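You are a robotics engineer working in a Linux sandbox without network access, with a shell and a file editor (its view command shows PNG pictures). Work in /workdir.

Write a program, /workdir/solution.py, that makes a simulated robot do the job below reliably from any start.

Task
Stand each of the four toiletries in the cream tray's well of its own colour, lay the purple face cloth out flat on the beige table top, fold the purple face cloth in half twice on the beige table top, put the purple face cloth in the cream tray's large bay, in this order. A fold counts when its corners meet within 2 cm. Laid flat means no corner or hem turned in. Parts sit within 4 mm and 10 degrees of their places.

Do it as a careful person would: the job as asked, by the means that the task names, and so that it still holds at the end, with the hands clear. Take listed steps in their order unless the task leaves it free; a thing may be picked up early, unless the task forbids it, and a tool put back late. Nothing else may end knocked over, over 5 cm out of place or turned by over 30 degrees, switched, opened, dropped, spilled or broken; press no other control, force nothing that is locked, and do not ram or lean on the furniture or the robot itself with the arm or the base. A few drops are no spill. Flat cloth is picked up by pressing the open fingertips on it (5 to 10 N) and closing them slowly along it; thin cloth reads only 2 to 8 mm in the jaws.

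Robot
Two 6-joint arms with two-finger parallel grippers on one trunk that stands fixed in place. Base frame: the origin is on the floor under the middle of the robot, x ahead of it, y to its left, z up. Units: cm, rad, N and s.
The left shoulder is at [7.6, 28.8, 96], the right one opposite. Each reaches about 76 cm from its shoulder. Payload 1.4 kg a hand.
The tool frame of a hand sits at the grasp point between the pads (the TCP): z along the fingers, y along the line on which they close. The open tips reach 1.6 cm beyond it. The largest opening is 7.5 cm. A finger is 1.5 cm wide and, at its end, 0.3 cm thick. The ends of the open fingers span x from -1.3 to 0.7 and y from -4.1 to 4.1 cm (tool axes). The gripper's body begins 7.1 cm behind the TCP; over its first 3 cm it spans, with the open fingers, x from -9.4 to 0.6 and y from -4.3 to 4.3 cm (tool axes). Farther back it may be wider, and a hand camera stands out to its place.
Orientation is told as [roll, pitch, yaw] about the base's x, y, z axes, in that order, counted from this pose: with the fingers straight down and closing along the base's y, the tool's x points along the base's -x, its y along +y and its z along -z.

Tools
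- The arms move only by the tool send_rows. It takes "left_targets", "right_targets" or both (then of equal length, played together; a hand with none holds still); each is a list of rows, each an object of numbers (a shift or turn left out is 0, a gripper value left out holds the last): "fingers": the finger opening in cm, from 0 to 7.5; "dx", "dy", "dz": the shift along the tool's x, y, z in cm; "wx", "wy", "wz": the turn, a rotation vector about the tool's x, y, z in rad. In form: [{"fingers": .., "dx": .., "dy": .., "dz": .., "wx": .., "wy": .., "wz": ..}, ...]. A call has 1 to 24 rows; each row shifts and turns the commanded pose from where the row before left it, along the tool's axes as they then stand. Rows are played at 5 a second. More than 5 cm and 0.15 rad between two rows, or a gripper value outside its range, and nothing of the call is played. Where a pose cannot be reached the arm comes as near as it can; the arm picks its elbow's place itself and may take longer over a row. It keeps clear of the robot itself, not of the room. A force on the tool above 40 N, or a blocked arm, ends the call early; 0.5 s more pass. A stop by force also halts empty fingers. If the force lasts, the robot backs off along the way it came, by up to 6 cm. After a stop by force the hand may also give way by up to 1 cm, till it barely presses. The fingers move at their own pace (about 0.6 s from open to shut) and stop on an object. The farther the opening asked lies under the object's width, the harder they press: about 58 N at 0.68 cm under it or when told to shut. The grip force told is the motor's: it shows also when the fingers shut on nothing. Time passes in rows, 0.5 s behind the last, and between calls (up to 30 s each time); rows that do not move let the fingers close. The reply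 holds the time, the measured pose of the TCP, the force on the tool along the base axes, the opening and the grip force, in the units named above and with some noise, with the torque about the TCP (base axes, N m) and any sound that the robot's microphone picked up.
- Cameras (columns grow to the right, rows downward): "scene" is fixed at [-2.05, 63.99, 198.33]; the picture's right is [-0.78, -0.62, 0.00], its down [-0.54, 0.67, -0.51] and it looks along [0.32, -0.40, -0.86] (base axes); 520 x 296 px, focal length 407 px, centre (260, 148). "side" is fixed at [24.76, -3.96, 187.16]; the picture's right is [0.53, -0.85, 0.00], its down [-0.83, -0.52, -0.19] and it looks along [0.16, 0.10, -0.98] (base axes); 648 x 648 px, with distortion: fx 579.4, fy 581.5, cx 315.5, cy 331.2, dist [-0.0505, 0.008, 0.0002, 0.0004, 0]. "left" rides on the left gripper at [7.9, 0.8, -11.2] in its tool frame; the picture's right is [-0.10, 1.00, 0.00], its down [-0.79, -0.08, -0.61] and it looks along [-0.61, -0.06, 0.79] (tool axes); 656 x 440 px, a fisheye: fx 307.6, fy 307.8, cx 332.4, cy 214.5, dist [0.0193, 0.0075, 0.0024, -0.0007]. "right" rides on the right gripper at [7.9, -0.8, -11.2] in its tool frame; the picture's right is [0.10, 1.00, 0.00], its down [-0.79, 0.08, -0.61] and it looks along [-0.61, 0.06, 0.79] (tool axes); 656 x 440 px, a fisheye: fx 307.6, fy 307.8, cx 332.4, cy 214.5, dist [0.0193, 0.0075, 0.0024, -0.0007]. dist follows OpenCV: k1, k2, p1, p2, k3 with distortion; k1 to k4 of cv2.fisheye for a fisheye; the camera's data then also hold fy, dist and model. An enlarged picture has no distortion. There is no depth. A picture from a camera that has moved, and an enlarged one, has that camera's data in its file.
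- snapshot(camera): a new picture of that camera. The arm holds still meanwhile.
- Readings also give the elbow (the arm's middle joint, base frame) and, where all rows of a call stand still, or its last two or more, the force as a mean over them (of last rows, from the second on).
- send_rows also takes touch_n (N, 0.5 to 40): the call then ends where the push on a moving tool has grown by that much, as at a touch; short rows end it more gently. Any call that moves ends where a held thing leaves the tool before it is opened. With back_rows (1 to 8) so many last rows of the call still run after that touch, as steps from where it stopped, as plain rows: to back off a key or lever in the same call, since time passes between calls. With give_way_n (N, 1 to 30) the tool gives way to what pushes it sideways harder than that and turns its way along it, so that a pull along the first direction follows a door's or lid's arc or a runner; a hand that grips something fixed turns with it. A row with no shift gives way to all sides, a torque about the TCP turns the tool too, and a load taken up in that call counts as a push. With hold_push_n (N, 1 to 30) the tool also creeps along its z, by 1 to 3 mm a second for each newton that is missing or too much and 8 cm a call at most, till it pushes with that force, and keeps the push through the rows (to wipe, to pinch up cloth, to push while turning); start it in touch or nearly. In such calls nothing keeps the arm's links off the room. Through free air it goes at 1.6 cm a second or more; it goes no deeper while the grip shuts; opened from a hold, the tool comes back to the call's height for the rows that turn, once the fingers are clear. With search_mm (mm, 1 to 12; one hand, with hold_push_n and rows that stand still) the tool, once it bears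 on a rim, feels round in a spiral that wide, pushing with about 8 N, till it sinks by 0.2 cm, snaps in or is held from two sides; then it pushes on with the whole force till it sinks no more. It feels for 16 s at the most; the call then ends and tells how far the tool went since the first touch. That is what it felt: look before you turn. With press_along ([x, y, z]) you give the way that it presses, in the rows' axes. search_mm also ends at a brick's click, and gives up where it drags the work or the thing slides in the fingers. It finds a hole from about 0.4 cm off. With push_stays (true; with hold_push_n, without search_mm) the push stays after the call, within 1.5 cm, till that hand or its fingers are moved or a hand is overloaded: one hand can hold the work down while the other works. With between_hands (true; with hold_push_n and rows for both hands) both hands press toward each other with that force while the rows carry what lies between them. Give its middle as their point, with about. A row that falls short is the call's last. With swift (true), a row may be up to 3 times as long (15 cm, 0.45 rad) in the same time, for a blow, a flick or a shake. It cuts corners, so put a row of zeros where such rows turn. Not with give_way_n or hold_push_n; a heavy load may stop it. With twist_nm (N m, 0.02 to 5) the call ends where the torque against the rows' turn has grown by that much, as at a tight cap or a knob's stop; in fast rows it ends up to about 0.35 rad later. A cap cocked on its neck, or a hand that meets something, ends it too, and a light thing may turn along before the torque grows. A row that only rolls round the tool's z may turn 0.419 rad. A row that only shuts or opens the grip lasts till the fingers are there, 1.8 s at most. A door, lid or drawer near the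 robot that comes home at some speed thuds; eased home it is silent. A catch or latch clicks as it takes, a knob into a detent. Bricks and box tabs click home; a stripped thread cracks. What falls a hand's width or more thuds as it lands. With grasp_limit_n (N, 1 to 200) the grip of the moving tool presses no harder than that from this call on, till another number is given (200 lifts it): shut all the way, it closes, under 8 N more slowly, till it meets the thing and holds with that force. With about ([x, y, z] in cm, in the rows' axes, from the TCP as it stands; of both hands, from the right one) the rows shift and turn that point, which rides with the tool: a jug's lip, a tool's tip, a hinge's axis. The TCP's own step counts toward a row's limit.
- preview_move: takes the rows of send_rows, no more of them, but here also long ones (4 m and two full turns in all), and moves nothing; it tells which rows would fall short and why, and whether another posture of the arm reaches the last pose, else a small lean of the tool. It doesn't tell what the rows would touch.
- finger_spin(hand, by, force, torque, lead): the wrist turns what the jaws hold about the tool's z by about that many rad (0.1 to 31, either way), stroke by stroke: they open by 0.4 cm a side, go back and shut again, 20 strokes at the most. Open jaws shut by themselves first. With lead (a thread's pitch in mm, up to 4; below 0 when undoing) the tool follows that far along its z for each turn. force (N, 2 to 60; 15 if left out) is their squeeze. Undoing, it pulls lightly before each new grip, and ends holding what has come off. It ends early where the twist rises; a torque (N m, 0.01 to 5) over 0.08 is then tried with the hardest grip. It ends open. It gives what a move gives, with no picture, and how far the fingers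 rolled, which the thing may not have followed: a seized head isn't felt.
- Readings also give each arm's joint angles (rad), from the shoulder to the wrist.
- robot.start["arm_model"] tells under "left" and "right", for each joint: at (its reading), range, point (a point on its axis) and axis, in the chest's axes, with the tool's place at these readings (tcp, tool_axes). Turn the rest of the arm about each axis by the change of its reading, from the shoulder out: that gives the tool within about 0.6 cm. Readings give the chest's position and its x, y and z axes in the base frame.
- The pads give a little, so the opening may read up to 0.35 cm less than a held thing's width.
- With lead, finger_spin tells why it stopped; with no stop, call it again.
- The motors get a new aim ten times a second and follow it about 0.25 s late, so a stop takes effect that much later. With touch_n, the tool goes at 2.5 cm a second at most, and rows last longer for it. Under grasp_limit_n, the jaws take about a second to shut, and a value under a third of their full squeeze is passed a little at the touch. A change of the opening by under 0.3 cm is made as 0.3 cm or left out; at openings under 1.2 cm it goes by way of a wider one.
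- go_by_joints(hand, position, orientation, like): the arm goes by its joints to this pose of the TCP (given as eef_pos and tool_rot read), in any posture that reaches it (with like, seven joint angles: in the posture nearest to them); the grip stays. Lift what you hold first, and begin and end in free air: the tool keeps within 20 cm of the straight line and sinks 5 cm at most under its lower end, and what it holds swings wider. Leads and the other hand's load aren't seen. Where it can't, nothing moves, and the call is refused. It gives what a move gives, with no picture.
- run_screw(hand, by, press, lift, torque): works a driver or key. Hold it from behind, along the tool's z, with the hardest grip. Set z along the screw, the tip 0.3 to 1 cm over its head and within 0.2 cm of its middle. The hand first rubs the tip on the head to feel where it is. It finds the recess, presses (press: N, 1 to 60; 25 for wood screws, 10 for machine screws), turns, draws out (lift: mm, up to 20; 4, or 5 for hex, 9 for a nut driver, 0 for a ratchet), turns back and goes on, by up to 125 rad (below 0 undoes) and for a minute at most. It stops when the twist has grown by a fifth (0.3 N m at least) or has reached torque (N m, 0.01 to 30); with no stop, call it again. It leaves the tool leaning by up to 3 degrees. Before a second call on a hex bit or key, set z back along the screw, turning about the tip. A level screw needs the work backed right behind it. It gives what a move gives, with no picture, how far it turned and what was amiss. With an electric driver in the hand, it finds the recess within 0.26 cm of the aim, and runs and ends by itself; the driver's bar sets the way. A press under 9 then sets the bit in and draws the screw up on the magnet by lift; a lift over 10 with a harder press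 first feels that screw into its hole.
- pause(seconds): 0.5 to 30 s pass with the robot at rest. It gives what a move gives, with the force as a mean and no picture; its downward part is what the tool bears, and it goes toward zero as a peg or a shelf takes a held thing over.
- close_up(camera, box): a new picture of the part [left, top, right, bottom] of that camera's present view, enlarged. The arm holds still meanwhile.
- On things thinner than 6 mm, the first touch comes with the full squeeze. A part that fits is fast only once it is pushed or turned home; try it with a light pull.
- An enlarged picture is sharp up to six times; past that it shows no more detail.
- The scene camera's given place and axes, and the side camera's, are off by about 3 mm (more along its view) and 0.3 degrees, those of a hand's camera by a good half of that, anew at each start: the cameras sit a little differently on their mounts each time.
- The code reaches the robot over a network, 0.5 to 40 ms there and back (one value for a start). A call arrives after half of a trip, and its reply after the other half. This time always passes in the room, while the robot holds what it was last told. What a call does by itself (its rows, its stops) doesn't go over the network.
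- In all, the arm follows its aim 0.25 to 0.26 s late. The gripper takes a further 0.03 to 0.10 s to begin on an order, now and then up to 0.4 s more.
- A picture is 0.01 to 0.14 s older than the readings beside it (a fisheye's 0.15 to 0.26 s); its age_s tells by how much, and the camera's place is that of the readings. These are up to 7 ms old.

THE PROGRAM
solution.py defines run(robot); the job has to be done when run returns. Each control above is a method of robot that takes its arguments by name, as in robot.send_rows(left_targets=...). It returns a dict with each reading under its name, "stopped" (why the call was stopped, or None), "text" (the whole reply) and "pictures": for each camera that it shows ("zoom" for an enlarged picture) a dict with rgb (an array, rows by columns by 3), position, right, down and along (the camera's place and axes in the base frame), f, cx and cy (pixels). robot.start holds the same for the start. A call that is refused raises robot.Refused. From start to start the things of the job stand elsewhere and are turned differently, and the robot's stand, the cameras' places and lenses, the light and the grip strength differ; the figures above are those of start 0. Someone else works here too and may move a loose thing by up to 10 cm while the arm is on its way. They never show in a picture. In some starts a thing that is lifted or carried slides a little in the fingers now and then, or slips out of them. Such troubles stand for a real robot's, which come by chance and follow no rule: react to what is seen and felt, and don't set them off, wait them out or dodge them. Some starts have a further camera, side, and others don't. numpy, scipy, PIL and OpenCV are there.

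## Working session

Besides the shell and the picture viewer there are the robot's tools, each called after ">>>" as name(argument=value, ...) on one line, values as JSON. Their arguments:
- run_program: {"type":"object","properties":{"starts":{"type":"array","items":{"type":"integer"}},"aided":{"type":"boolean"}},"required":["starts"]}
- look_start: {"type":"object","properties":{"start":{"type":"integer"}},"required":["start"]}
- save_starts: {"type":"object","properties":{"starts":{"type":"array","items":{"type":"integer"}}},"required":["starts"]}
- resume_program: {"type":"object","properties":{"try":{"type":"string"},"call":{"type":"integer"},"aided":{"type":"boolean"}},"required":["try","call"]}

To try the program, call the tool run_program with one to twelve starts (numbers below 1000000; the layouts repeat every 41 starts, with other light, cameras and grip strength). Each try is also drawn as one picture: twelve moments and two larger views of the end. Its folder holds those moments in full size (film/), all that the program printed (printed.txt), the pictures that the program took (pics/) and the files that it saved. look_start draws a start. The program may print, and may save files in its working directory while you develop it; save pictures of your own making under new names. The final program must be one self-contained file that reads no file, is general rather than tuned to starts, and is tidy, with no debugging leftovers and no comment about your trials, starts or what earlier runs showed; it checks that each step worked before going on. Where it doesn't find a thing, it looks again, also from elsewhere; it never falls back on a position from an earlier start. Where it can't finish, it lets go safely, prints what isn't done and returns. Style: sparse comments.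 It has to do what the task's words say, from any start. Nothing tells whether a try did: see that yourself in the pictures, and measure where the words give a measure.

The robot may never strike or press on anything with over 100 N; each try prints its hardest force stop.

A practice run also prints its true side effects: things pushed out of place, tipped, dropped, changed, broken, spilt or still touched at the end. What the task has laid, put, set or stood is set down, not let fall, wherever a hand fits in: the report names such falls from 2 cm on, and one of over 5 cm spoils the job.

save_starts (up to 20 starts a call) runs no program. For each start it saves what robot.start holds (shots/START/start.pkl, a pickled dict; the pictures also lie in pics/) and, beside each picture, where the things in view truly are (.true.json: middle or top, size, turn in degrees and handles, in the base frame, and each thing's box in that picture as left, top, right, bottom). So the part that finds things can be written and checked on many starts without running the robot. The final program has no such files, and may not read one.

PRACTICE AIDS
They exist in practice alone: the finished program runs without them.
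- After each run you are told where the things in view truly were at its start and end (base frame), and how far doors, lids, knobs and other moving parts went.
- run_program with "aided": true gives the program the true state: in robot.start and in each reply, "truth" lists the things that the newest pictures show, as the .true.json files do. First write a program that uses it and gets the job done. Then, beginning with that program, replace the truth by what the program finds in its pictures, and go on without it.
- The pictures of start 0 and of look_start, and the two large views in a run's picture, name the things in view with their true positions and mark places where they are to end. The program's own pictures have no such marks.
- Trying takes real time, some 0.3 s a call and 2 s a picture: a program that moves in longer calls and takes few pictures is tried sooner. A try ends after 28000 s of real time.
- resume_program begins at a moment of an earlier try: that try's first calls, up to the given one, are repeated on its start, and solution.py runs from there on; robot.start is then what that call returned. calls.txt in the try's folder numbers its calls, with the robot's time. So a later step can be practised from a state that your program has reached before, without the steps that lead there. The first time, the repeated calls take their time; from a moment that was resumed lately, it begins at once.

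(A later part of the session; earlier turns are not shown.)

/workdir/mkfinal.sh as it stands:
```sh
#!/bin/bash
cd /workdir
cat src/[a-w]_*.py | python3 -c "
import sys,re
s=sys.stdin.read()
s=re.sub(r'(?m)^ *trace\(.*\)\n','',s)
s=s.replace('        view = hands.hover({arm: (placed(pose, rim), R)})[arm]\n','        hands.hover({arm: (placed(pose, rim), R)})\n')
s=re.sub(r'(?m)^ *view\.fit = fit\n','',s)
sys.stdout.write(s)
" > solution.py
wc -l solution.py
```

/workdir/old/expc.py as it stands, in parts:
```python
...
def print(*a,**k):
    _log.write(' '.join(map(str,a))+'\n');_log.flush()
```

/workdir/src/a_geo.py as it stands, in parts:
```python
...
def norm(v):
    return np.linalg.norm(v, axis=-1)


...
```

>>> run_program(starts=[1040,1043,1046,1049,1052,1054,1058,1061,1064,1066], aided=false)

```text
start 1040: the program ran to its end; ended at 860 s after 454 calls; force stops 2, the hardest at 43 N; side effects: none; picture: runs/081_start1040/film.png
truly, at the start (base frame, cm): cream shower kit tray middle [40.1, 48.5, 75.7], turned -78.0 degrees; shower gel bottle middle [31.0, -15.6, 79.8], turned -102.0 degrees; shampoo bottle middle [32.6, -7.7, 79.3], turned -102.0 degrees; hand cream jar middle [24.8, -6.1, 76.9], turned -102.0 degrees; deodorant stick middle [23.2, -13.9, 78.1], turned -102.0 degrees; purple face cloth middle [61.4, -13.6, 75.9], its own corners [[61.7, -12.5, 74.3], [72.7, -9.2, 74.3], [56.4, -24.7, 74.3], [47.7, -7.3, 74.4]], 35% lying open; beige table top top [54.5, 33.0, 74.0], turned -90.0 degrees; cream tray's large bay top [39.2, 52.7, 74.4], turned -78.0 degrees; red toiletry tray middle [27.9, -10.8, 74.6], turned -102.0 degrees; glass cleaner spray middle [37.8, -44.0, 99.0], turned -6.0 degrees; leaflet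 middle [71.3, 30.6, 87.3], turned -87.0 degrees; sanitiser spray middle [50.8, -43.1, 99.0], turned -5.0 degrees
truly, at the end (base frame, cm): cream shower kit tray middle [40.1, 48.5, 75.7], turned -78.0 degrees; shower gel bottle middle [53.3, 41.0, 79.8], turned -28.0 degrees; shampoo bottle middle [45.9, 39.5, 79.3], turned -19.0 degrees; hand cream jar middle [38.3, 37.9, 76.9], turned 64.0 degrees; deodorant stick middle [31.0, 36.4, 78.1], turned -19.0 degrees; purple face cloth middle [39.8, 51.2, 75.8], its own corners [[31.6, 56.2, 76.5], [32.4, 57.8, 75.6], [32.2, 57.6, 74.7], [30.8, 52.5, 75.0]], 28% lying open; beige table top top [54.5, 33.0, 74.0], turned -90.0 degrees; cream tray's large bay top [39.2, 52.7, 74.4], turned -78.0 degrees; glass cleaner trigger middle [34.4, -43.6, 108.2], turned to -0.0 degrees (shut 0.0, open 20.0); glass cleaner spray middle [37.8, -44.0, 99.0], turned -6.0 degrees; descaler trigger middle [35.1, -54.2, 108.2], turned to -0.0 degrees (shut 0.0, open 20.0); descaler spray middle [38.5, -53.5, 99.0], turned 13.0 degrees; toilet gel bottle middle [39.7, -63.9, 97.4], turned 15.0 degrees; sanitiser trigger middle [47.4, -42.8, 108.2], turned to -0.0 degrees (shut 0.0, open 20.0); degreaser trigger middle [48.0, -52.6, 108.2], turned to -0.0 degrees (shut 0.0, open 20.0); sanitiser spray middle [50.8, -43.1, 99.0], turned -5.0 degrees
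truly, parts that move: sanitiser trigger turns from 0 (shut) to 20 (open) degrees: -0 at the start, -0 to -0 on the way, -0 at the end; degreaser trigger turns from 0 (shut) to 20 (open) degrees: -0 at the start, -0 to -0 on the way, -0 at the end; bathroom cleaner trigger turns from 0 (shut) to 20 (open) degrees: -0 at the start, -0 to -0 on the way, -0 at the end; glass cleaner trigger turns from 0 (shut) to 20 (open) degrees: -0 at the start, -0 to -0 on the way, -0 at the end; descaler trigger turns from 0 (shut) to 20 (open) degrees: -0 at the start, -0 to -0 on the way, -0 at the end; floor cleaner trigger turns from 0 (shut) to 20 (open) degrees: -0 at the start, -0 to -0 on the way, -0 at the end
Starting over: the stack in the bay is not even.
Setback: the cloth has left the fingers
Setback: the cloth has left the fingers
Setback: the cloth has left the fingers
Not sure: the corners of the folded cloth may lie more than 2 cm apart.

start 1043: the program ran to its end; ended at 1087 s after 566 calls; force stops 1, the hardest at 42 N; side effects: none; picture: runs/081_start1043/film.png
truly, at the start (base frame, cm): cream shower kit tray middle [45.6, 38.9, 75.7], turned 9.0 degrees; shower gel bottle middle [38.2, -27.3, 79.8], turned -91.0 degrees; shampoo bottle middle [38.4, -19.3, 79.3], turned -91.0 degrees; hand cream jar middle [30.4, -19.1, 76.9], turned -91.0 degrees; deodorant stick middle [30.2, -27.1, 78.1], turned -91.0 degrees; purple face cloth middle [63.5, -24.5, 75.8], its own corners [[63.0, -22.9, 74.3], [73.1, -17.3, 74.3], [61.2, -36.7, 74.3], [48.4, -22.3, 74.4]], 37% lying open; beige table top top [64.5, 23.0, 74.0], turned -90.0 degrees; cream tray's large bay top [41.4, 38.2, 74.4], turned 9.0 degrees; glass cleaner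 trigger middle [44.4, -53.6, 108.2], turned to -0.0 degrees (shut 0.0, open 20.0); glass cleaner spray middle [47.8, -54.0, 99.0], turned -6.0 degrees; descaler trigger middle [45.1, -64.2, 108.2], turned to -0.0 degrees (shut 0.0, open 20.0); descaler spray middle [48.4, -63.5, 99.0], turned 13.0 degrees; sanitiser trigger middle [57.4, -52.8, 108.2], turned to -0.0 degrees (shut 0.0, open 20.0); red toiletry tray middle [34.3, -23.2, 74.6], turned -91.0 degrees; sanitiser spray middle [60.8, -53.1, 99.0], turned -5.0 degrees; degreaser trigger middle [58.0, -62.6, 108.2], turned to -0.0 degrees (shut 0.0, open 20.0)
truly, at the end (base frame, cm): cream shower kit tray middle [45.6, 38.9, 75.7], turned 9.0 degrees; shower gel bottle middle [53.7, 51.9, 79.8], turned 25.0 degrees; shampoo bottle middle [55.0, 44.3, 79.3], turned -19.0 degrees; hand cream jar middle [56.3, 36.8, 76.9], turned -20.0 degrees; deodorant stick middle [57.4, 29.3, 78.1], turned -80.0 degrees; purple face cloth middle [44.9, -0.8, 74.4], its own corners [[58.7, 13.7, 75.2], [29.2, 12.8, 74.3], [32.1, -15.3, 74.7], [58.0, -11.8, 75.0]], 95% lying open; beige table top top [64.5, 23.0, 74.0], turned -90.0 degrees; cream tray's large bay top [41.4, 38.2, 74.4], turned 9.0 degrees; glass cleaner trigger middle [44.4, -53.6, 108.2], turned to -0.0 degrees (shut 0.0, open 20.0); glass cleaner spray middle [47.8, -54.0, 99.0], turned -6.0 degrees; descaler trigger middle [45.1, -64.2, 108.2], turned to -0.0 degrees (shut 0.0, open 20.0); descaler spray middle [48.4, -63.5, 99.0], turned 13.0 degrees; red toiletry tray middle [34.4, -23.7, 74.6], turned -91.0 degrees; sanitiser trigger middle [57.4, -52.8, 108.2], turned to -0.0 degrees (shut 0.0, open 20.0); toilet gel bottle middle [49.7, -73.9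, 97.4], turned 15.0 degrees; sanitiser spray middle [60.8, -53.1, 99.0], turned -5.0 degrees
truly, parts that move: glass cleaner trigger turns from 0 (shut) to 20 (open) degrees: -0 at the start, -0 to -0 on the way, -0 at the end; descaler trigger turns from 0 (shut) to 20 (open) degrees: -0 at the start, -0 to -0 on the way, -0 at the end; sanitiser trigger turns from 0 (shut) to 20 (open) degrees: -0 at the start, -0 to -0 on the way, -0 at the end; degreaser trigger turns from 0 (shut) to 20 (open) degrees: -0 at the start, -0 to -0 on the way, -0 at the end; bathroom cleaner trigger turns from 0 (shut) to 20 (open) degrees: -0 at the start, -0 to -0 on the way, -0 at the end
Setback: the fingers did not close on the green one
Setback: the cloth has left the fingers
Setback: the cloth has left the fingers
Giving up: out of time
Not done: the cloth does not lie folded twice in the bay.

start 1046: the program ran to its end; ended at 1094 s after 560 calls; force stops 2, the hardest at 43 N; side effects: none; picture: runs/081_start1046/film.png
truly, at the start (base frame, cm): cream shower kit tray middle [43.6, 64.5, 75.7], turned -68.0 degrees; shower gel bottle middle [39.5, -7.6, 79.8], turned -74.0 degrees; shampoo bottle middle [37.3, 0.1, 79.3], turned -74.0 degrees; hand cream jar middle [29.6, -2.1, 76.9], turned -74.0 degrees; deodorant stick middle [31.8, -9.8, 78.1], turned -74.0 degrees; purple face cloth middle [59.9, 2.2, 76.0], its own corners [[59.7, 3.6, 74.2], [71.3, 5.2, 74.8], [51.7, -2.7, 74.3], [47.0, 10.3, 74.4]], 37% lying open; beige table top top [59.5, 43.0, 74.0], turned -90.0 degrees; cream tray's large bay top [42.0, 68.4, 74.4], turned -68.0 degrees; descaler trigger middle [40.2, -44.2, 108.2], turned to -0.0 degrees (shut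 0.0, open 20.0); glass cleaner trigger middle [39.4, -33.6, 108.2], turned to -0.0 degrees (shut 0.0, open 20.0); descaler spray middle [43.5, -43.5, 99.0], turned 13.0 degrees; glass cleaner spray middle [42.8, -34.0, 99.0], turned -6.0 degrees; toilet gel bottle middle [44.7, -53.9, 97.4], turned 15.0 degrees; degreaser trigger middle [53.0, -42.6, 108.2], turned to -0.0 degrees (shut 0.0, open 20.0); sanitiser trigger middle [52.4, -32.8, 108.2], turned to -0.0 degrees (shut 0.0, open 20.0); degreaser spray middle [56.4, -42.6, 99.0], turned 0.0 degrees
truly, at the end (base frame, cm): cream shower kit tray middle [43.6, 64.5, 75.7], turned -68.0 degrees; shower gel bottle middle [57.8, 59.4, 79.8], turned 16.0 degrees; shampoo bottle middle [50.9, 56.6, 79.3], turned 22.0 degrees; hand cream jar middle [43.9, 53.8, 76.9], turned 86.0 degrees; deodorant stick middle [36.8, 51.0, 78.1], turned 16.0 degrees; purple face cloth middle [40.3, -8.8, 75.2], its own corners [[45.9, -19.6, 66.5], [30.8, -8.9, 74.4], [31.6, 6.3, 76.3], [36.8, -2.7, 74.3]], 31% lying open; beige table top top [59.5, 43.0, 74.0], turned -90.0 degrees; cream tray's large bay top [42.0, 68.5, 74.4], turned -68.0 degrees; descaler trigger middle [40.1, -44.3, 108.2], turned to -0.0 degrees (shut 0.0, open 20.0); descaler spray middle [43.5, -43.5, 99.0], turned 13.0 degrees; glass cleaner trigger middle [39.4, -33.7, 108.2], turned to -0.0 degrees (shut 0.0, open 20.0); glass cleaner spray middle [42.8, -34.0, 99.0], turned -6.0 degrees; toilet gel bottle middle [44.7, -53.9, 97.4], turned 15.0 degrees; degreaser trigger middle [53.0, -42.6, 108.2], turned to -0.0 degrees (shut 0.0, open 20.0); sanitiser trigger middle [52.4, -32.8, 108.2], turned to -0.0 degrees (shut 0.0, open 20.0); degreaser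 spray middle [56.4, -42.6, 99.0], turned 0.0 degrees
truly, parts that move: descaler trigger turns from 0 (shut) to 20 (open) degrees: -0 at the start, -0 to -0 on the way, -0 at the end; glass cleaner trigger turns from 0 (shut) to 20 (open) degrees: -0 at the start, -0 to -0 on the way, -0 at the end; degreaser trigger turns from 0 (shut) to 20 (open) degrees: -0 at the start, -0 to -0 on the way, -0 at the end; sanitiser trigger turns from 0 (shut) to 20 (open) degrees: -0 at the start, -0 to -0 on the way, -0 at the end; bathroom cleaner trigger turns from 0 (shut) to 20 (open) degrees: -0 at the start, -0 to -0 on the way, -0 at the end; floor cleaner trigger turns from 0 (shut) to 20 (open) degrees: -0 at the start, -0 to -0 on the way, -0 at the end
Setback: the load has slid in the fingers
Setback: the blue one is not where it was
Setback: the load has slid in the fingers
Setback: the load has slid in the fingers
Setback: the load has slid in the fingers
Setback: a hand falls short: row 1 (row 1: the arm would meet the oth
Starting over: the stack in the bay is not even.
Setback: stopped on the way: stopped in row 3 (left hand): the arm wa
Setback: a hand falls short: row 1 (row 1: the arm would meet the oth
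Setback: the cloth has left the fingers
Setback: the cloth has left the fingers
Giving up: out of time
Not done: the cloth does not lie folded twice in the bay.

start 1049: the program ran to its end; ended at 513 s after 279 calls; force stops 0; side effects: none; picture: runs/081_start1049/film.png
truly, at the start (base frame, cm): cream shower kit tray middle [42.9, 50.1, 75.7], turned 179.0 degrees; shower gel bottle middle [34.7, -17.3, 79.8], turned -76.0 degrees; shampoo bottle middle [32.8, -9.5, 79.3], turned -76.0 degrees; hand cream jar middle [25.0, -11.4, 76.9], turned -76.0 degrees; deodorant stick middle [27.0, -19.2, 78.1], turned -76.0 degrees; purple face cloth middle [52.8, -20.1, 75.5], its own corners [[52.5, -18.2, 74.3], [64.1, -14.1, 74.3], [47.7, -28.3, 68.8], [38.3, -15.2, 75.8]], 40% lying open; beige table top top [54.5, 33.0, 74.0], turned -90.0 degrees; cream tray's large bay top [47.2, 50.0, 74.4], turned 179.0 degrees; red toiletry tray middle [29.9, -14.4, 74.6], turned -76.0 degrees; glass cleaner trigger middle [34.4, -43.6, 108.2], turned to -0.0 degrees (shut 0.0, open 20.0); glass cleaner spray middle [37.8, -44.0, 99.0], turned -6.0 degrees; leaflet middle [71.8, 38.5, 87.3], turned -95.0 degrees; sanitiser spray middle [50.8, -43.1, 99.0], turned -5.0 degrees
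truly, at the end (base frame, cm): cream shower kit tray middle [42.9, 50.1, 75.7], turned 179.0 degrees; shower gel bottle middle [32.8, 38.9, 79.8], turned 0.0 degrees; shampoo bottle middle [33.0, 46.5, 79.3], turned 10.0 degrees; hand cream jar middle [33.1, 54.1, 76.9], turned -13.0 degrees; deodorant stick middle [33.1, 61.7, 78.1], turned 39.0 degrees; purple face cloth middle [47.6, 49.5, 76.1], its own corners [[52.3, 43.5, 75.9], [52.6, 42.9, 75.9], [52.0, 42.4, 77.2], [50.9, 42.0, 77.5]], 24% lying open; beige table top top [54.5, 33.0, 74.0], turned -90.0 degrees; cream tray's large bay top [47.2, 50.0, 74.4], turned 179.0 degrees; glass cleaner trigger middle [34.4, -43.6, 108.2], turned to -0.0 degrees (shut 0.0, open 20.0); glass cleaner spray middle [37.8, -44.0, 99.0], turned -6.0 degrees; descaler trigger middle [35.1, -54.2, 108.2], turned to -0.0 degrees (shut 0.0, open 20.0); descaler spray middle [38.5, -53.5, 99.0], turned 13.0 degrees; toilet gel bottle middle [39.7, -63.9, 97.4], turned 15.0 degrees; sanitiser trigger middle [47.4, -42.8, 108.2], turned to -0.0 degrees (shut 0.0, open 20.0); degreaser trigger middle [48.0, -52.6, 108.2], turned to -0.0 degrees (shut 0.0, open 20.0); sanitiser spray middle [50.8, -43.1, 99.0], turned -5.0 degrees
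truly, parts that move: glass cleaner trigger turns from 0 (shut) to 20 (open) degrees: -0 at the start, -0 to -0 on the way, -0 at the end; sanitiser trigger turns from 0 (shut) to 20 (open) degrees: -0 at the start, -0 to -0 on the way, -0 at the end; bathroom cleaner trigger turns from 0 (shut) to 20 (open) degrees: -0 at the start, -0 to -0 on the way, -0 at the end; degreaser trigger turns from 0 (shut) to 20 (open) degrees: -0 at the start, -0 to -0 on the way, -0 at the end; descaler trigger turns from 0 (shut) to 20 (open) degrees: -0 at the start, -0 to -0 on the way, -0 at the end
Setback: the cloth has left the fingers

start 1052: the program ran to its end; ended at 868 s after 437 calls; force stops 0; side effects: none; picture: runs/081_start1052/film.png
truly, at the start (base frame, cm): cream shower kit tray middle [48.9, 56.3, 75.7], turned -5.0 degrees; shower gel bottle middle [44.8, -8.6, 79.8], turned -82.0 degrees; shampoo bottle middle [43.7, -0.6, 79.3], turned -82.0 degrees; hand cream jar middle [35.7, -1.8, 76.9], turned -82.0 degrees; deodorant stick middle [36.9, -9.7, 78.1], turned -82.0 degrees; purple face cloth middle [64.0, 2.3, 75.8], its own corners [[63.8, 3.8, 74.3], [74.0, 9.3, 74.3], [62.0, -10.2, 74.3], [49.1, 5.2, 74.4]], 38% lying open; beige table top top [64.5, 43.0, 74.0], turned -90.0 degrees; cream tray's large bay top [44.6, 56.7, 74.4], turned -5.0 degrees; glass cleaner spray middle [47.8, -34.0, 99.0], turned -6.0 degrees; descaler spray middle [48.5, -43.5, 99.0], turned 13.0 degrees; glass cleaner trigger middle [44.4, -33.6, 108.2], turned to -0.0 degrees (shut 0.0, open 20.0); descaler trigger middle [45.2, -44.2, 108.2], turned to -0.0 degrees (shut 0.0, open 20.0); toilet gel bottle middle [49.7, -53.9, 97.4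], turned 15.0 degrees; sanitiser trigger middle [57.4, -32.8, 108.2], turned to -0.0 degrees (shut 0.0, open 20.0); degreaser trigger middle [58.0, -42.6, 108.2], turned to -0.0 degrees (shut 0.0, open 20.0); sanitiser spray middle [60.8, -33.1, 99.0], turned -5.0 degrees
truly, at the end (base frame, cm): cream shower kit tray middle [48.3, 56.1, 75.7], turned -6.0 degrees; shower gel bottle middle [59.4, 66.3, 79.8], turned -16.0 degrees; shampoo bottle middle [58.8, 58.7, 79.3], turned -14.0 degrees; hand cream jar middle [57.7, 51.1, 76.9], turned -26.0 degrees; deodorant stick middle [56.9, 43.6, 78.1], turned -15.0 degrees; purple face cloth middle [43.4, 56.8, 76.0], its own corners [[38.3, 50.2, 75.7], [39.2, 49.8, 75.8], [39.0, 49.2, 77.1], [36.7, 50.9, 76.5]], 25% lying open; beige table top top [64.5, 43.0, 74.0], turned -90.0 degrees; cream tray's large bay top [44.0, 56.6, 74.4], turned -6.0 degrees; descaler trigger middle [45.2, -44.2, 108.2], turned to -0.0 degrees (shut 0.0, open 20.0); glass cleaner trigger middle [44.4, -33.6, 108.2], turned to -0.0 degrees (shut 0.0, open 20.0); descaler spray middle [48.5, -43.5, 99.0], turned 13.0 degrees; glass cleaner spray middle [47.8, -34.0, 99.0], turned -6.0 degrees; toilet gel bottle middle [49.7, -53.9, 97.4], turned 15.0 degrees; degreaser trigger middle [58.0, -42.6, 108.2], turned to -0.0 degrees (shut 0.0, open 20.0); sanitiser trigger middle [57.4, -32.8, 108.2], turned to -0.0 degrees (shut 0.0, open 20.0)
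truly, parts that move: glass cleaner trigger turns from 0 (shut) to 20 (open) degrees: -0 at the start, -0 to -0 on the way, -0 at the end; descaler trigger turns from 0 (shut) to 20 (open) degrees: -0 at the start, -0 to -0 on the way, -0 at the end; sanitiser trigger turns from 0 (shut) to 20 (open) degrees: -0 at the start, -0 to -0 on the way, -0 at the end; degreaser trigger turns from 0 (shut) to 20 (open) degrees: -0 at the start, -0 to -0 on the way, -0 at the end; bathroom cleaner trigger turns from 0 (shut) to 20 (open) degrees: -0 at the start, -0 to -0 on the way, -0 at the end
Setback: the load has slid in the fingers
Setback: the cloth has left the fingers

start 1054: the program ran to its end; ended at 1005 s after 534 calls; force stops 5, the hardest at 46 N; side effects: none; picture: runs/081_start1054/film.png
truly, at the start (base frame, cm): cream shower kit tray middle [36.0, 52.0, 75.7], turned -80.0 degrees; shower gel bottle middle [30.1, -16.9, 79.8], turned -92.0 degrees; shampoo bottle middle [30.4, -8.9, 79.3], turned -92.0 degrees; hand cream jar middle [22.4, -8.6, 76.9], turned -92.0 degrees; deodorant stick middle [22.1, -16.6, 78.1], turned -92.0 degrees; purple face cloth middle [55.7, -5.7, 76.0], its own corners [[55.8, -4.8, 74.3], [66.9, -1.1, 74.3], [49.0, -18.3, 74.3], [42.4, 0.3, 74.4]], 35% lying open; beige table top top [54.5, 33.0, 74.0], turned -90.0 degrees; cream tray's large bay top [35.3, 56.2, 74.4], turned -80.0 degrees; red toiletry tray middle [26.3, -12.8, 74.6], turned -92.0 degrees; glass cleaner spray middle [37.8, -44.0, 99.0], turned -6.0 degrees; leaflet middle [71.3, 33.0, 87.3], turned -85.0 degrees
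truly, at the end (base frame, cm): cream shower kit tray middle [36.0, 52.0, 75.7], turned -80.0 degrees; shower gel bottle middle [49.0, 44.1, 79.8], turned -12.0 degrees; shampoo bottle middle [41.6, 42.7, 79.3], turned -15.0 degrees; hand cream jar middle [34.1, 41.5, 76.9], turned -3.0 degrees; deodorant stick middle [26.4, 40.3, 78.1], turned -100.0 degrees; purple face cloth middle [36.9, 57.0, 75.8], its own corners [[44.3, 51.8, 75.1], [43.6, 50.7, 76.9], [43.1, 49.9, 76.5], [42.8, 50.9, 75.9]], 26% lying open; beige table top top [54.5, 33.0, 74.0], turned -90.0 degrees; cream tray's large bay top [35.3, 56.2, 74.4], turned -80.0 degrees; glass cleaner trigger middle [34.4, -43.6, 108.2], turned to -0.0 degrees (shut 0.0, open 20.0); glass cleaner spray middle [37.8, -44.0, 99.0], turned -6.0 degrees; descaler trigger middle [35.2, -54.2, 108.2], turned to -0.0 degrees (shut 0.0, open 20.0); descaler spray middle [38.5, -53.5, 99.0], turned 13.0 degrees; toilet gel bottle middle [39.7, -63.9, 97.4], turned 15.0 degrees; sanitiser trigger middle [47.4, -42.8, 108.2], turned to -0.0 degrees (shut 0.0, open 20.0); degreaser trigger middle [48.0, -52.6, 108.2], turned to -0.0 degrees (shut 0.0, open 20.0); sanitiser spray middle [50.8, -43.1, 99.0], turned -5.0 degrees
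truly, parts that move: sanitiser trigger turns from 0 (shut) to 20 (open) degrees: -0 at the start, -0 to -0 on the way, -0 at the end; bathroom cleaner trigger turns from 0 (shut) to 20 (open) degrees: -0 at the start, -0 to -0 on the way, -0 at the end; glass cleaner trigger turns from 0 (shut) to 20 (open) degrees: -0 at the start, -0 to -0 on the way, -0 at the end; degreaser trigger turns from 0 (shut) to 20 (open) degrees: -0 at the start, -0 to -0 on the way, -0 at the end; descaler trigger turns from 0 (shut) to 20 (open) degrees: -0 at the start, -0 to -0 on the way, -0 at the end
Starting over: the first fold is not even.
Setback: the cloth has left the fingers
Setback: the fingers did not get all layers

start 1058: the program ran to its end; ended at 1074 s after 564 calls; force stops 0; side effects: none; picture: runs/081_start1058/film.png
truly, at the start (base frame, cm): cream shower kit tray middle [41.9, 42.3, 75.7], turned 73.0 degrees; shower gel bottle middle [34.7, -25.3, 79.8], turned -96.0 degrees; shampoo bottle middle [35.6, -17.3, 79.3], turned -96.0 degrees; hand cream jar middle [27.6, -16.5, 76.9], turned -96.0 degrees; deodorant stick middle [26.8, -24.5, 78.1], turned -96.0 degrees; purple face cloth middle [62.0, -15.3, 76.1], its own corners [[62.0, -15.1, 74.2], [73.0, -12.3, 74.3], [56.4, -25.1, 74.3], [49.7, -7.8, 74.4]], 33% lying open; beige table top top [59.5, 28.0, 74.0], turned -90.0 degrees; cream tray's large bay top [40.6, 38.1, 74.4], turned 73.0 degrees; red toiletry tray middle [31.2, -20.9, 74.6], turned -96.0 degrees; glass cleaner trigger middle [39.4, -48.6, 108.2], turned to -0.0 degrees (shut 0.0, open 20.0); glass cleaner spray middle [42.8, -49.0, 99.0], turned -6.0 degrees; sanitiser trigger middle [52.4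, -47.8, 108.2], turned to -0.0 degrees (shut 0.0, open 20.0); sanitiser spray middle [55.8, -48.1, 99.0], turned -5.0 degrees
truly, at the end (base frame, cm): cream shower kit tray middle [41.9, 42.3, 75.7], turned 73.0 degrees; shower gel bottle middle [33.8, 55.1, 79.8], turned 35.0 degrees; shampoo bottle middle [41.2, 52.8, 79.3], turned -4.0 degrees; hand cream jar middle [48.5, 50.8, 76.9], turned 40.0 degrees; deodorant stick middle [55.7, 48.5, 78.1], turned -5.0 degrees; purple face cloth middle [37.5, 1.2, 75.5], its own corners [[47.6, -3.7, 74.7], [28.5, -0.6, 74.3], [44.5, -0.2, 74.9], [35.3, 19.0, 76.1]], 36% lying open; beige table top top [59.5, 28.0, 74.0], turned -90.0 degrees; cream tray's large bay top [40.6, 38.1, 74.4], turned 73.0 degrees; glass cleaner trigger middle [39.4, -48.6, 108.2], turned to -0.0 degrees (shut 0.0, open 20.0); glass cleaner spray middle [42.8, -49.0, 99.0], turned -6.0 degrees; descaler trigger middle [40.1, -59.2, 108.2], turned to -0.0 degrees (shut 0.0, open 20.0); descaler spray middle [43.4, -58.5, 99.0], turned 13.0 degrees; toilet gel bottle middle [44.7, -68.9, 97.4], turned 15.0 degrees; sanitiser trigger middle [52.4, -47.8, 108.2], turned to -0.0 degrees (shut 0.0, open 20.0); red toiletry tray middle [31.1, -21.4, 74.6], turned -96.0 degrees; sanitiser spray middle [55.8, -48.1, 99.0], turned -5.0 degrees
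truly, parts that move: glass cleaner trigger turns from 0 (shut) to 20 (open) degrees: -0 at the start, -0 to -0 on the way, -0 at the end; sanitiser trigger turns from 0 (shut) to 20 (open) degrees: -0 at the start, -0 to -0 on the way, -0 at the end; descaler trigger turns from 0 (shut) to 20 (open) degrees: -0 at the start, -0 to -0 on the way, -0 at the end; degreaser trigger turns from 0 (shut) to 20 (open) degrees: -0 at the start, -0 to -0 on the way, -0 at the end; bathroom cleaner trigger turns from 0 (shut) to 20 (open) degrees: -0 at the start, -0 to -0 on the way, -0 at the end
Setback: the cloth has left the fingers
Setback: the cloth has left the fingers
Setback: a hand falls short: row 1 (row 1: the arm would meet the oth
Giving up: out of time
Not done: the cloth does not lie folded twice in the bay.

start 1061: the program ran to its end; ended at 782 s after 422 calls; force stops 2, the hardest at 40 N; side effects: none; picture: runs/081_start1061/film.png
truly, at the start (base frame, cm): cream shower kit tray middle [47.5, 30.4, 75.7], turned -80.0 degrees; shower gel bottle middle [39.9, -38.0, 79.8], turned -88.0 degrees; shampoo bottle middle [39.6, -30.0, 79.3], turned -88.0 degrees; hand cream jar middle [31.6, -30.3, 76.9], turned -88.0 degrees; deodorant stick middle [31.9, -38.3, 78.1], turned -88.0 degrees; purple face cloth middle [64.8, -29.3, 76.0], its own corners [[65.9, -29.3, 74.2], [76.8, -26.3, 74.4], [60.2, -38.4, 74.3], [51.2, -22.5, 74.5]], 33% lying open; beige table top top [64.5, 13.0, 74.0], turned -90.0 degrees; cream tray's large bay top [46.8, 34.6, 74.4], turned -80.0 degrees; red toiletry tray middle [35.7, -34.2, 74.6], turned -88.0 degrees; glass cleaner spray middle [47.8, -64.0, 99.0], turned -6.0 degrees
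truly, at the end (base frame, cm): cream shower kit tray middle [47.6, 30.4, 75.7], turned -80.0 degrees; shower gel bottle middle [60.6, 22.5, 79.8], turned 3.0 degrees; shampoo bottle middle [53.0, 21.3, 79.3], turned -6.0 degrees; hand cream jar middle [45.6, 20.0, 76.9], turned -73.0 degrees; deodorant stick middle [38.1, 18.6, 78.1], turned 18.0 degrees; purple face cloth middle [48.8, 33.7, 75.9], its own corners [[40.8, 38.1, 77.4], [40.3, 37.8, 77.0], [40.5, 38.0, 74.8], [40.8, 36.2, 74.9]], 25% lying open; beige table top top [64.5, 13.0, 74.0], turned -90.0 degrees; cream tray's large bay top [46.9, 34.7, 74.4], turned -80.0 degrees; red toiletry tray middle [36.0, -34.9, 74.6], turned -88.0 degrees; glass cleaner trigger middle [44.4, -63.6, 108.2], turned to -0.0 degrees (shut 0.0, open 20.0); glass cleaner spray middle [47.8, -64.0, 99.0], turned -6.0 degrees; descaler spray middle [48.4, -73.5, 99.0], turned 13.0 degrees
truly, parts that move: glass cleaner trigger turns from 0 (shut) to 20 (open) degrees: -0 at the start, -0 to -0 on the way, -0 at the end; sanitiser trigger turns from 0 (shut) to 20 (open) degrees: -0 at the start, -0 to -0 on the way, -0 at the end; descaler trigger turns from 0 (shut) to 20 (open) degrees: -0 at the start, -0 to -0 on the way, -0 at the end; bathroom cleaner trigger turns from 0 (shut) to 20 (open) degrees: -0 at the start, -0 to -0 on the way, -0 at the end; degreaser trigger turns from 0 (shut) to 20 (open) degrees: -0 at the start, -0 to -0 on the way, -0 at the end
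Starting over: the stack in the bay is not even.

start 1064: the program ran to its end; ended at 741 s after 400 calls; force stops 0; side effects: none; picture: runs/081_start1064/film.png
truly, at the start (base frame, cm): cream shower kit tray middle [38.3, 53.0, 75.7], turned -24.0 degrees; shower gel bottle middle [32.8, -18.4, 79.8], turned -80.0 degrees; shampoo bottle middle [31.5, -10.5, 79.3], turned -80.0 degrees; hand cream jar middle [23.6, -11.9, 76.9], turned -80.0 degrees; deodorant stick middle [24.9, -19.8, 78.1], turned -80.0 degrees; purple face cloth middle [55.6, -7.8, 76.0], its own corners [[56.1, -6.7, 74.3], [67.1, -4.2, 74.6], [48.5, -14.7, 74.3], [43.6, 1.3, 74.4]], 36% lying open; beige table top top [54.5, 33.0, 74.0], turned -90.0 degrees; cream tray's large bay top [34.4, 54.7, 74.4], turned -24.0 degrees; red toiletry tray middle [28.2, -15.2, 74.6], turned -80.0 degrees; glass cleaner spray middle [37.8, -44.0, 99.0], turned -6.0 degrees; glass cleaner trigger middle [34.4, -43.6, 108.2], turned to -0.0 degrees (shut 0.0, open 20.0)
truly, at the end (base frame, cm): cream shower kit tray middle [38.4, 53.1, 75.7], turned -24.0 degrees; shower gel bottle middle [52.2, 59.5, 79.8], turned 15.0 degrees; shampoo bottle middle [49.1, 52.6, 79.3], turned 5.0 degrees; hand cream jar middle [45.9, 45.6, 76.9], turned -126.0 degrees; deodorant stick middle [43.0, 38.6, 78.1], turned 0.0 degrees; purple face cloth middle [34.3, 55.1, 75.8], its own corners [[38.5, 47.1, 77.5], [35.7, 46.5, 76.6], [39.5, 49.0, 77.8], [39.7, 48.5, 77.2]], 27% lying open; beige table top top [54.5, 33.0, 74.0], turned -90.0 degrees; cream tray's large bay top [34.4, 54.8, 74.4], turned -24.0 degrees; glass cleaner trigger middle [34.4, -43.6, 108.2], turned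 to -0.0 degrees (shut 0.0, open 20.0); glass cleaner spray middle [37.8, -44.0, 99.0], turned -6.0 degrees; descaler trigger middle [35.1, -54.2, 108.2], turned to -0.0 degrees (shut 0.0, open 20.0); descaler spray middle [38.5, -53.5, 99.0], turned 13.0 degrees; toilet gel bottle middle [39.7, -63.9, 97.4], turned 15.0 degrees; sanitiser trigger middle [47.4, -42.8, 108.2], turned to -0.0 degrees (shut 0.0, open 20.0); degreaser trigger middle [48.0, -52.6, 108.2], turned to -0.0 degrees (shut 0.0, open 20.0); sanitiser spray middle [50.8, -43.1, 99.0], turned -5.0 degrees
truly, parts that move: glass cleaner trigger turns from 0 (shut) to 20 (open) degrees: -0 at the start, -0 to -0 on the way, -0 at the end; sanitiser trigger turns from 0 (shut) to 20 (open) degrees: -0 at the start, -0 to -0 on the way, -0 at the end; degreaser trigger turns from 0 (shut) to 20 (open) degrees: -0 at the start, -0 to -0 on the way, -0 at the end; descaler trigger turns from 0 (shut) to 20 (open) degrees: -0 at the start, -0 to -0 on the way, -0 at the end; bathroom cleaner trigger turns from 0 (shut) to 20 (open) degrees: -0 at the start, -0 to -0 on the way, -0 at the end
Setback: met something at the pink one
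Starting over: the stack in the bay is not even.

start 1066: the program ran to its end; ended at 1096 s after 587 calls; force stops 2, the hardest at 40 N; side effects: none; picture: runs/081_start1066/film.png
truly, at the start (base frame, cm): cream shower kit tray middle [49.3, 29.2, 75.7], turned -165.0 degrees; shower gel bottle middle [41.4, -29.9, 79.8], turned -83.0 degrees; shampoo bottle middle [40.5, -22.0, 79.3], turned -83.0 degrees; hand cream jar middle [32.5, -22.9, 76.9], turned -83.0 degrees; deodorant stick middle [33.5, -30.8, 78.1], turned -83.0 degrees; purple face cloth middle [67.8, -22.4, 75.9], its own corners [[67.7, -21.0, 74.3], [76.3, -13.6, 74.3], [67.5, -33.0, 74.3], [52.9, -21.9, 74.4]], 36% lying open; beige table top top [64.5, 23.0, 74.0], turned -90.0 degrees; cream tray's large bay top [53.4, 30.3, 74.4], turned -165.0 degrees; glass cleaner trigger middle [44.4, -53.6, 108.2], turned to -0.0 degrees (shut 0.0, open 20.0); glass cleaner spray middle [47.8, -54.0, 99.0], turned -6.0 degrees; descaler trigger middle [45.1, -64.2, 108.2], turned to -0.0 degrees (shut 0.0, open 20.0); descaler spray middle [48.4, -63.5, 99.0], turned 13.0 degrees; sanitiser trigger middle [57.4, -52.8, 108.2], turned to -0.0 degrees (shut 0.0, open 20.0); red toiletry tray middle [37.0, -26.4, 74.6], turned -83.0 degrees; toilet gel bottle middle [49.7, -73.9, 97.4], turned 15.0 degrees; sanitiser spray middle [60.8, -53.1, 99.0], turned -5.0 degrees
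truly, at the end (base frame, cm): cream shower kit tray middle [49.3, 29.2, 75.7], turned -165.0 degrees; shower gel bottle middle [42.5, 15.7, 79.8], turned -151.0 degrees; shampoo bottle middle [40.6, 23.1, 79.3], turned -16.0 degrees; hand cream jar middle [38.7, 30.3, 76.9], turned -4.0 degrees; deodorant stick middle [36.7, 37.8, 78.1], turned 25.0 degrees; purple face cloth middle [36.8, -5.7, 75.0], its own corners [[25.2, -15.0, 74.3], [38.8, 2.5, 74.9], [45.8, 9.5, 74.3], [31.5, 1.9, 76.0]], 43% lying open; beige table top top [64.5, 23.0, 74.0], turned -90.0 degrees; cream tray's large bay top [53.4, 30.3, 74.4], turned -165.0 degrees; glass cleaner trigger middle [44.4, -53.6, 108.2], turned to -0.0 degrees (shut 0.0, open 20.0); glass cleaner spray middle [47.8, -54.0, 99.0], turned -6.0 degrees; descaler trigger middle [45.1, -64.2, 108.2], turned to -0.0 degrees (shut 0.0, open 20.0); descaler spray middle [48.4, -63.5, 99.0], turned 13.0 degrees; red toiletry tray middle [36.9, -27.2, 74.6], turned -84.0 degrees; sanitiser trigger middle [57.4, -52.8, 108.2], turned to -0.0 degrees (shut 0.0, open 20.0); toilet gel bottle middle [49.7, -73.9, 97.4], turned 15.0 degrees; sanitiser spray middle [60.8, -53.1, 99.0], turned -5.0 degrees
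truly, parts that move: glass cleaner trigger turns from 0 (shut) to 20 (open) degrees: -0 at the start, -0 to -0 on the way, -0 at the end; descaler trigger turns from 0 (shut) to 20 (open) degrees: -0 at the start, -0 to -0 on the way, -0 at the end; sanitiser trigger turns from 0 (shut) to 20 (open) degrees: -0 at the start, -0 to -0 on the way, -0 at the end; bathroom cleaner trigger turns from 0 (shut) to 20 (open) degrees: -0 at the start, -0 to -0 on the way, -0 at the end; degreaser trigger turns from 0 (shut) to 20 (open) degrees: -0 at the start, -0 to -0 on the way, -0 at the end
Setback: the blue one has moved
Starting over: the stack in the bay is not even.
Giving up: out of time
Not done: the cloth does not lie folded twice in the bay.
```

```bash
cd /workdir && cmp solution.py old/final_081.py && echo same; cat dev/final_stats.py | head -40; ls runs/081_start1043 | head; sed -n 20,40p solution.py; sed -n 2470,2636p solution.py
```

```text
same
import numpy as np, itertools
def rep(k,c):
    c=np.array(c); xy=c[:,:2]
    d=sorted(np.linalg.norm(a-b) for a,b in itertools.combinations(xy,2))
    print(k,'max pair %.1f'%d[-1],'from middle xy %.1f'%np.linalg.norm(xy-xy.mean(0),axis=1).max(),'3d %.1f'%np.linalg.norm(c-c.mean(0),axis=1).max(), {'%d%d'%(i,j):round(float(np.linalg.norm(xy[i]-xy[j])),1) for i,j in itertools.combinations(range(4),2)})
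if __name__=='__main__':
  for k,c in {1001:[[34.4,56.3,77.1],[35.8,56.5,75.0],[36.1,55.2,75.4],[34.9,55.6,76.9]],1004:[[38.9,53.5,75.9],[39.4,52.1,78.4],[39.7,54.1,78.1],[39.2,53.9,77.2]],
  1007:[[32.4,57.1,77.6],[35.1,55.2,76.3],[35.1,54.2,76.5],[34.9,56.3,78.2]],1010:[[47.7,39.2,76.4],[46.4,40.0,77.8],[47.3,40.7,78.0],[44.9,38.5,78.9]],
  1016:[[46.2,46.7,76.0],[45.1,47.3,78.0],[45.8,47.7,77.2],[46.2,48.2,76.9]],1019:[[32.1,50.4,77.0],[29.6,48.5,76.5],[32.1,49.3,76.2],[33.7,50.1,76.5]],
  1022:[[29.9,31.3,74.8],[29.1,30.6,76.7],[28.1,31.2,75.9],[29.2,30.7,75.7]],1028:[[33.8,56.2,76.0],[33.7,56.5,78.4],[33.7,56.4,77.7],[34.7,55.2,76.4]],
  1031:[[34.5,45.4,78.6],[33.3,45.4,78.3],[33.5,45.8,75.7],[35.1,45.8,76.1]],1034:[[38.4,61.5,76.1],[38.0,60.8,76.0],[37.0,62.1,77.4],[35.8,64.0,77.4]]}.items(): rep(k,c)
calls.txt
film
film.png
pics
printed.txt
solution.py
WELL_X = 10.0
RED_HALF = 8.0
LEAFLET_HALF = np.array([9.7, 21.0])
LEAFLET_HEIGHT = 26.5
LEAFLET_SLOPE = 0.48
CLOTH_SIDE = 29.5
PICTURE_AGE = 0.26
TIME_LIMIT = 1040
TIME_TO_START_OVER = 260
PLATE = (17.0, 47.0, 85.0)  # the robot's stand reaches this far ahead, aside and up

# colour: radius, height, place of its well across the cream tray
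TOILETRIES = {'pink': (2.5, 5.0, -3.85), 'green': (1.4, 7.4, -11.55),
              'orange': (1.75, 9.9, 3.85), 'blue': (2.1, 10.9, 11.55)}

DOWN = np.diag([-1.0, 1.0, -1.0])
UP = np.array([0.0, 0.0, 1.0])
TIP = np.array([-0.3, 0.0, 1.6])
CAMERA = np.array([7.9, 0.0, -11.2])
rad = np.radians

        return within(np.r_[corners.mean((0, 1)), bearing((corners[:, 0] - corners[:, 1]).sum(0)) - np.pi / 2], outline.ring)

    def even(self, outline):
        """Whether the corners of the first fold meet. A hem that overhangs widens the outline, a sideways shift lengthens it,
        and a hem that is turned in narrows it."""
        local = self.squared(outline)
        width, shift = breadth(local, -13, 13), (breadth(local[:, ::-1], -5.5, -2.5) - 29.65) / 0.93
        return self.accepts('the first fold', max(math.hypot(2 * max(width - 15.0, 0), shift) - 1.85, -shift, 3 * (14.5 - width)))

    def neat(self, outline):
        """Whether the corners of the second fold meet: layers that lie askew cover more of the table."""
        side, width = math.sqrt(outline.area), breadth(self.squared(outline)[:, ::-1], 2, 6)
        return self.accepts('the second fold', 3 * max(side - 16.2, 14.9 - side, 13.9 - width))

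    def intact(self, outline):
        """Whether the stack has kept its shape on the way to the bay."""
        side, length = math.sqrt(outline.area), max(cv2.minAreaRect(outline.ring.astype(np.float32))[1])
        return self.accepts('the stack in the bay', max(side - 15.4, 12.8 - side, length - 17.5) / 3)

    def accepts(self, what, excess):
        """Whether a measure that is this far out of its bounds will do. Each rejection widens the bounds a little,
        and anything will do once there is no time left to start over."""
        good = excess <= 0.12 * self.rejected
        if not good and self.bot.clock > TIME_LIMIT - TIME_TO_START_OVER:
            self.doubtful = good = True
        if not good:
            self.rejected += 1
            print(f'Starting over: {what} is not even.')
        return good

    def in_bay(self, outline):
        local = within(self.world.pose('kit'), outline.centre) - [BAY_X, 0]
        return abs(local[0]) < 5 and abs(local[1]) < 10

    def settle_in_bay(self, outline):
        """True if the stack is clear of the bay's walls; else slides it toward the middle."""
        kit = self.world.pose('kit')
        local = within(kit, outline.ring) - [BAY_X, 0]
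        low, high = np.percentile(local, [3, 97], axis=0)
        over = np.maximum(high, -low) - BAY_HALF
        if over.max() < 0.3 or self.nudges == 3:
            return True
        self.nudges += 1
        self.hands.slide(outline.centre, placed(kit, -np.clip((low + high) / 2, -3, 3) * (over > -1)) - kit[:2], FLOOR_Z + 2.4)
        return False

    def fold_once(self, outline, place):
        plan = self.folder.first_fold_plan(outline, place)
        if plan:
            end, self.side = plan[2:]
            self.folds, self.open_corners = 1, placed(end, np.array([[-14, 14.7], [-14, -14.7]]))
            self.approved, self.unfoldings = False, 0
            self.flattener.begin()
            self.folder.first_fold(*plan)
            self.centre = placed(end, [-7, 0])
        return plan

    def fold_twice(self, outline):
        corners = outline.box()[0]
        plans = self.folder.second_fold_plans(corners, self.side) or self.folder.second_fold_plans(corners, 1 - self.side)
        if plans:
            end = plans[0][4]
            self.folder.second_fold(plans[0])
            self.approved, self.nudges = False, 0
            self.folds, self.open_corners, self.centre = 2, end[:1], (outline.centre + end.mean(0)) / 2
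        return plans

    def stow(self, outline):
        """Puts the stack into the bay, or slides it to where it can be taken; False if neither can be done."""
        corners = outline.box()[0]
        plan = self.stower.plan(corners, self.open_corners[0])
        shift = self.stower.better_place(corners, self.open_corners[0], plan[0]) if plan[0] > 1.8 and self.nudges < 2 else None
        if shift is not None:
            self.nudges += 1
            self.hands.slide(outline.centre, shift, TABLE_Z + 2.3)
            self.open_corners, self.centre = self.open_corners + shift, outline.centre + shift
        elif np.isfinite(plan[0]):
            self.open_corners = self.stower.stow(plan)[None]
            self.stowed, self.centre, self.nudges = True, placed(self.world.pose('kit'), [BAY_X, 0]), 0
        return shift is not None or np.isfinite(plan[0])

    def step(self):
        """Does the next thing; True once the cloth lies folded in the bay."""
        self.hands.setbacks += self.busy
        self.busy = True
        self.hands.let_go()
        if self.hands.setbacks % 3 == 2:
            self.bot.park(*self.bot.arms)
        done = self.advance(self.look())
        self.busy, self.hands.setbacks = False, 0
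        return done

    def advance(self, outline):
        shown = self.folds_shown(outline)
        self.folds *= outline.area < 0.75 * CLOTH_SIDE ** 2
        self.stowed = self.in_bay(outline)
        if self.stowed and self.folds == 2 and self.intact(outline):
            return self.settle_in_bay(outline)
        if not self.folds and self.tray.make_room(outline):
            return False
        place = best_place(self.bot, self.world.pose('red') if 'red' in self.world.known else None)[1]
        if shown == 0 and self.fold_once(outline, place):
            return False
        if self.folds and shown == self.folds and not self.stowed:
            self.approved = self.approved or (self.even if shown == 1 else self.neat)(outline)
            if self.approved and (self.fold_twice if shown == 1 else self.stow)(outline):
                return False
        self.undo(outline, place)
        return False

    def undo(self, outline, place):
        """Makes a move toward the flat cloth."""
        self.approved, self.stowed, self.doubtful = False, False, False
        if self.folds == 1 and self.unfoldings < 2 and abs(outline.area / CLOTH_SIDE ** 2 - 0.52) < 0.06:
            self.unfoldings += 1
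            self.centre = self.flattener.unfold(outline.box()[0], (-0.6, 0.6)[self.side], place)
            return
        if self.folds and outline.area < 0.6 * CLOTH_SIDE ** 2:
            self.flattener.begin(1 + (outline.area < 0.36 * CLOTH_SIDE ** 2), self.open_corners)
        self.folds = 0
        self.centre = self.flattener.advance(outline, place)


def persist(step, tries, in_time=lambda: True):
    """Repeats a step till it gets through and reports nothing left to do."""
    for _ in range(tries):
        try:
            if not in_time():
                raise Hopeless('out of time')
            if step() is not False:
                return True
        except Hopeless as reason:
            print('Giving up:', reason)
            break
        except Exception as trouble:
            print('Setback:', str(trouble)[:60])
    return False


def run(robot):
    bot = Bot(robot)

    def in_time():
        return bot.clock < TIME_LIMIT

    toiletries = Toiletries(bot)
    persist(toiletries.survey, 3)
    stood = persist(toiletries.step, 40, in_time)
    persist(toiletries.free_hands, 6)

    bot.world.berth = 0.5
    cloth = Cloth(bot, np.median(toiletries.cloth, 0) if len(toiletries.cloth) else None)
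    if not persist(cloth.step, 60, in_time):
        print('Not done: the cloth does not lie folded twice in the bay.')
    elif cloth.doubtful:
        print('Not sure: the corners of the folded cloth may lie more than 2 cm apart.')
    persist(cloth.hands.let_go, 3)
    if not persist(cloth.tray.put_back, 5):
        print('Not done: the red tray is not back in its place.')
    persist(cloth.hands.let_go, 3)

    bot.world.berth = 0.0
    if not (stood and persist(toiletries.step, 12)):
        persist(toiletries.free_hands, 6)
        print('Not done: not seen standing in its well:', ', '.join(sorted(set(TOILETRIES) - bot.world.filled)) or 'unchecked')
    for arm in bot.arms:
        persist(lambda: bot.park(arm), 2)
```

```bash
cd /workdir && python3 - <<'E'
import numpy as np, itertools
C={1040:[[31.6,56.2,76.5],[32.4,57.8,75.6],[32.2,57.6,74.7],[30.8,52.5,75.0]],
1049:[[52.3,43.5,75.9],[52.6,42.9,75.9],[52.0,42.4,77.2],[50.9,42.0,77.5]],
1052:[[38.3,50.2,75.7],[39.2,49.8,75.8],[39.0,49.2,77.1],[36.7,50.9,76.5]],
1054:[[44.3,51.8,75.1],[43.6,50.7,76.9],[43.1,49.9,76.5],[42.8,50.9,75.9]],
1061:[[40.8,38.1,77.4],[40.3,37.8,77.0],[40.5,38.0,74.8],[40.8,36.2,74.9]],
1064:[[38.5,47.1,77.5],[35.7,46.5,76.6],[39.5,49.0,77.8],[39.7,48.5,77.2]]}
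for k,c in C.items():
    c=np.array(c)[:,:2]
    print(k, round(max(np.linalg.norm(a-b) for a,b in itertools.combinations(c,2)),2), round(np.linalg.norm(c-c.mean(0),axis=1).max(),2))
E
```

```text
1040 5.54 3.65
1049 2.05 1.26
1052 2.86 1.82
1054 2.25 1.29
1061 1.9 1.34
1064 4.55 2.94
```

```bash
cd /workdir && sed -i 's/^TIME_LIMIT = 1040/TIME_LIMIT = 3000/; s/^TIME_TO_START_OVER = 260/TIME_TO_START_OVER = 600/; s/persist(cloth.step, 60, in_time)/persist(cloth.step, 180, in_time)/' src/[a-w]_*.py && ./mkfinal.sh; diff old/final_081.py solution.py; python3 dev/undef.py solution.py; (cd dev; OMP_NUM_THREADS=1 timeout 60 python3 fakecloth.py 3 | tail -3); grep -nE "open\(|pickle|truth|imwrite|np\.save|np\.load" solution.py | head; grep -nE "^(import|from) " solution.py; cp solution.py old/final_082.py
python3 - <<'E'
import numpy as np
D={1040:((40.1,48.5,-78),[(53.3,41.0),(45.9,39.5),(38.3,37.9),(31.0,36.4)]),
1043:((45.6,38.9,9),[(53.7,51.9),(55.0,44.3),(56.3,36.8),(57.4,29.3)]),
1046:((43.6,64.5,-68),[(57.8,59.4),(50.9,56.6),(43.9,53.8),(36.8,51.0)]),
1049:((42.9,50.1,179),[(32.8,38.9),(33.0,46.5),(33.1,54.1),(33.1,61.7)]),
1052:((48.3,56.1,-6),[(59.4,66.3),(58.8,58.7),(57.7,51.1),(56.9,43.6)]),
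1054:((36.0,52.0,-80),[(49.0,44.1),(41.6,42.7),(34.1,41.5),(26.4,40.3)]),
1058:((41.9,42.3,73),[(33.8,55.1),(41.2,52.8),(48.5,50.8),(55.7,48.5)]),
1061:((47.6,30.4,-80),[(60.6,22.5),(53.0,21.3),(45.6,20.0),(38.1,18.6)]),
1064:((38.4,53.1,-24),[(52.2,59.5),(49.1,52.6),(45.9,45.6),(43.0,38.6)]),
1066:((49.3,29.2,-165),[(42.5,15.7),(40.6,23.1),(38.7,30.3),(36.7,37.8)])}
W=np.array([(10,11.55),(10,3.85),(10,-3.85),(10,-11.55)])
for k,((x,y,a),p) in D.items():
    a=np.radians(a);R=np.array([[np.cos(a),-np.sin(a)],[np.sin(a),np.cos(a)]])
    print(k,np.round(np.linalg.norm(W@R.T+[x,y]-p,axis=1),2))
E
```

```text
2636 solution.py
27,28c27,28
< TIME_LIMIT = 1040
< TIME_TO_START_OVER = 260
---
> TIME_LIMIT = 3000
> TIME_TO_START_OVER = 600
2622c2622
<     if not persist(cloth.step, 60, in_time):
---
>     if not persist(cloth.step, 180, in_time):
undefined set()
unused ['_', '__init__']
unknown attrs set()
3 [43.5  8.5] -2.0 slide[ 0. -8.] 0.9 spread spread spread F1(0,4 x46 y8.5 s0) F2(l0-1) stow(l4-1 in44 body45 R19 c1.3 l1.7) DONE slide[0. 8.] 221 7s
2:import collections
3:import itertools
4:import math
5:import time
7:import cv2
8:import numpy as np
9:from scipy import ndimage
10:from scipy.spatial.transform import Rotation
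1040 [0.21 0.05 0.11 0.14]
1043 [0.04 0.13 0.26 0.27]
1046 [0.3  0.07 0.12 0.19]
1049 [0.2  0.18 0.13 0.12]
1052 [0.25 0.24 0.19 0.14]
1054 [0.13 0.14 0.16 0.16]
1058 [0.14 0.2  0.06 0.17]
1061 [0.13 0.15 0.13 0.15]
1064 [0.09 0.05 0.11 0.2 ]
1066 [0.28 0.21 0.06 0.06]
```

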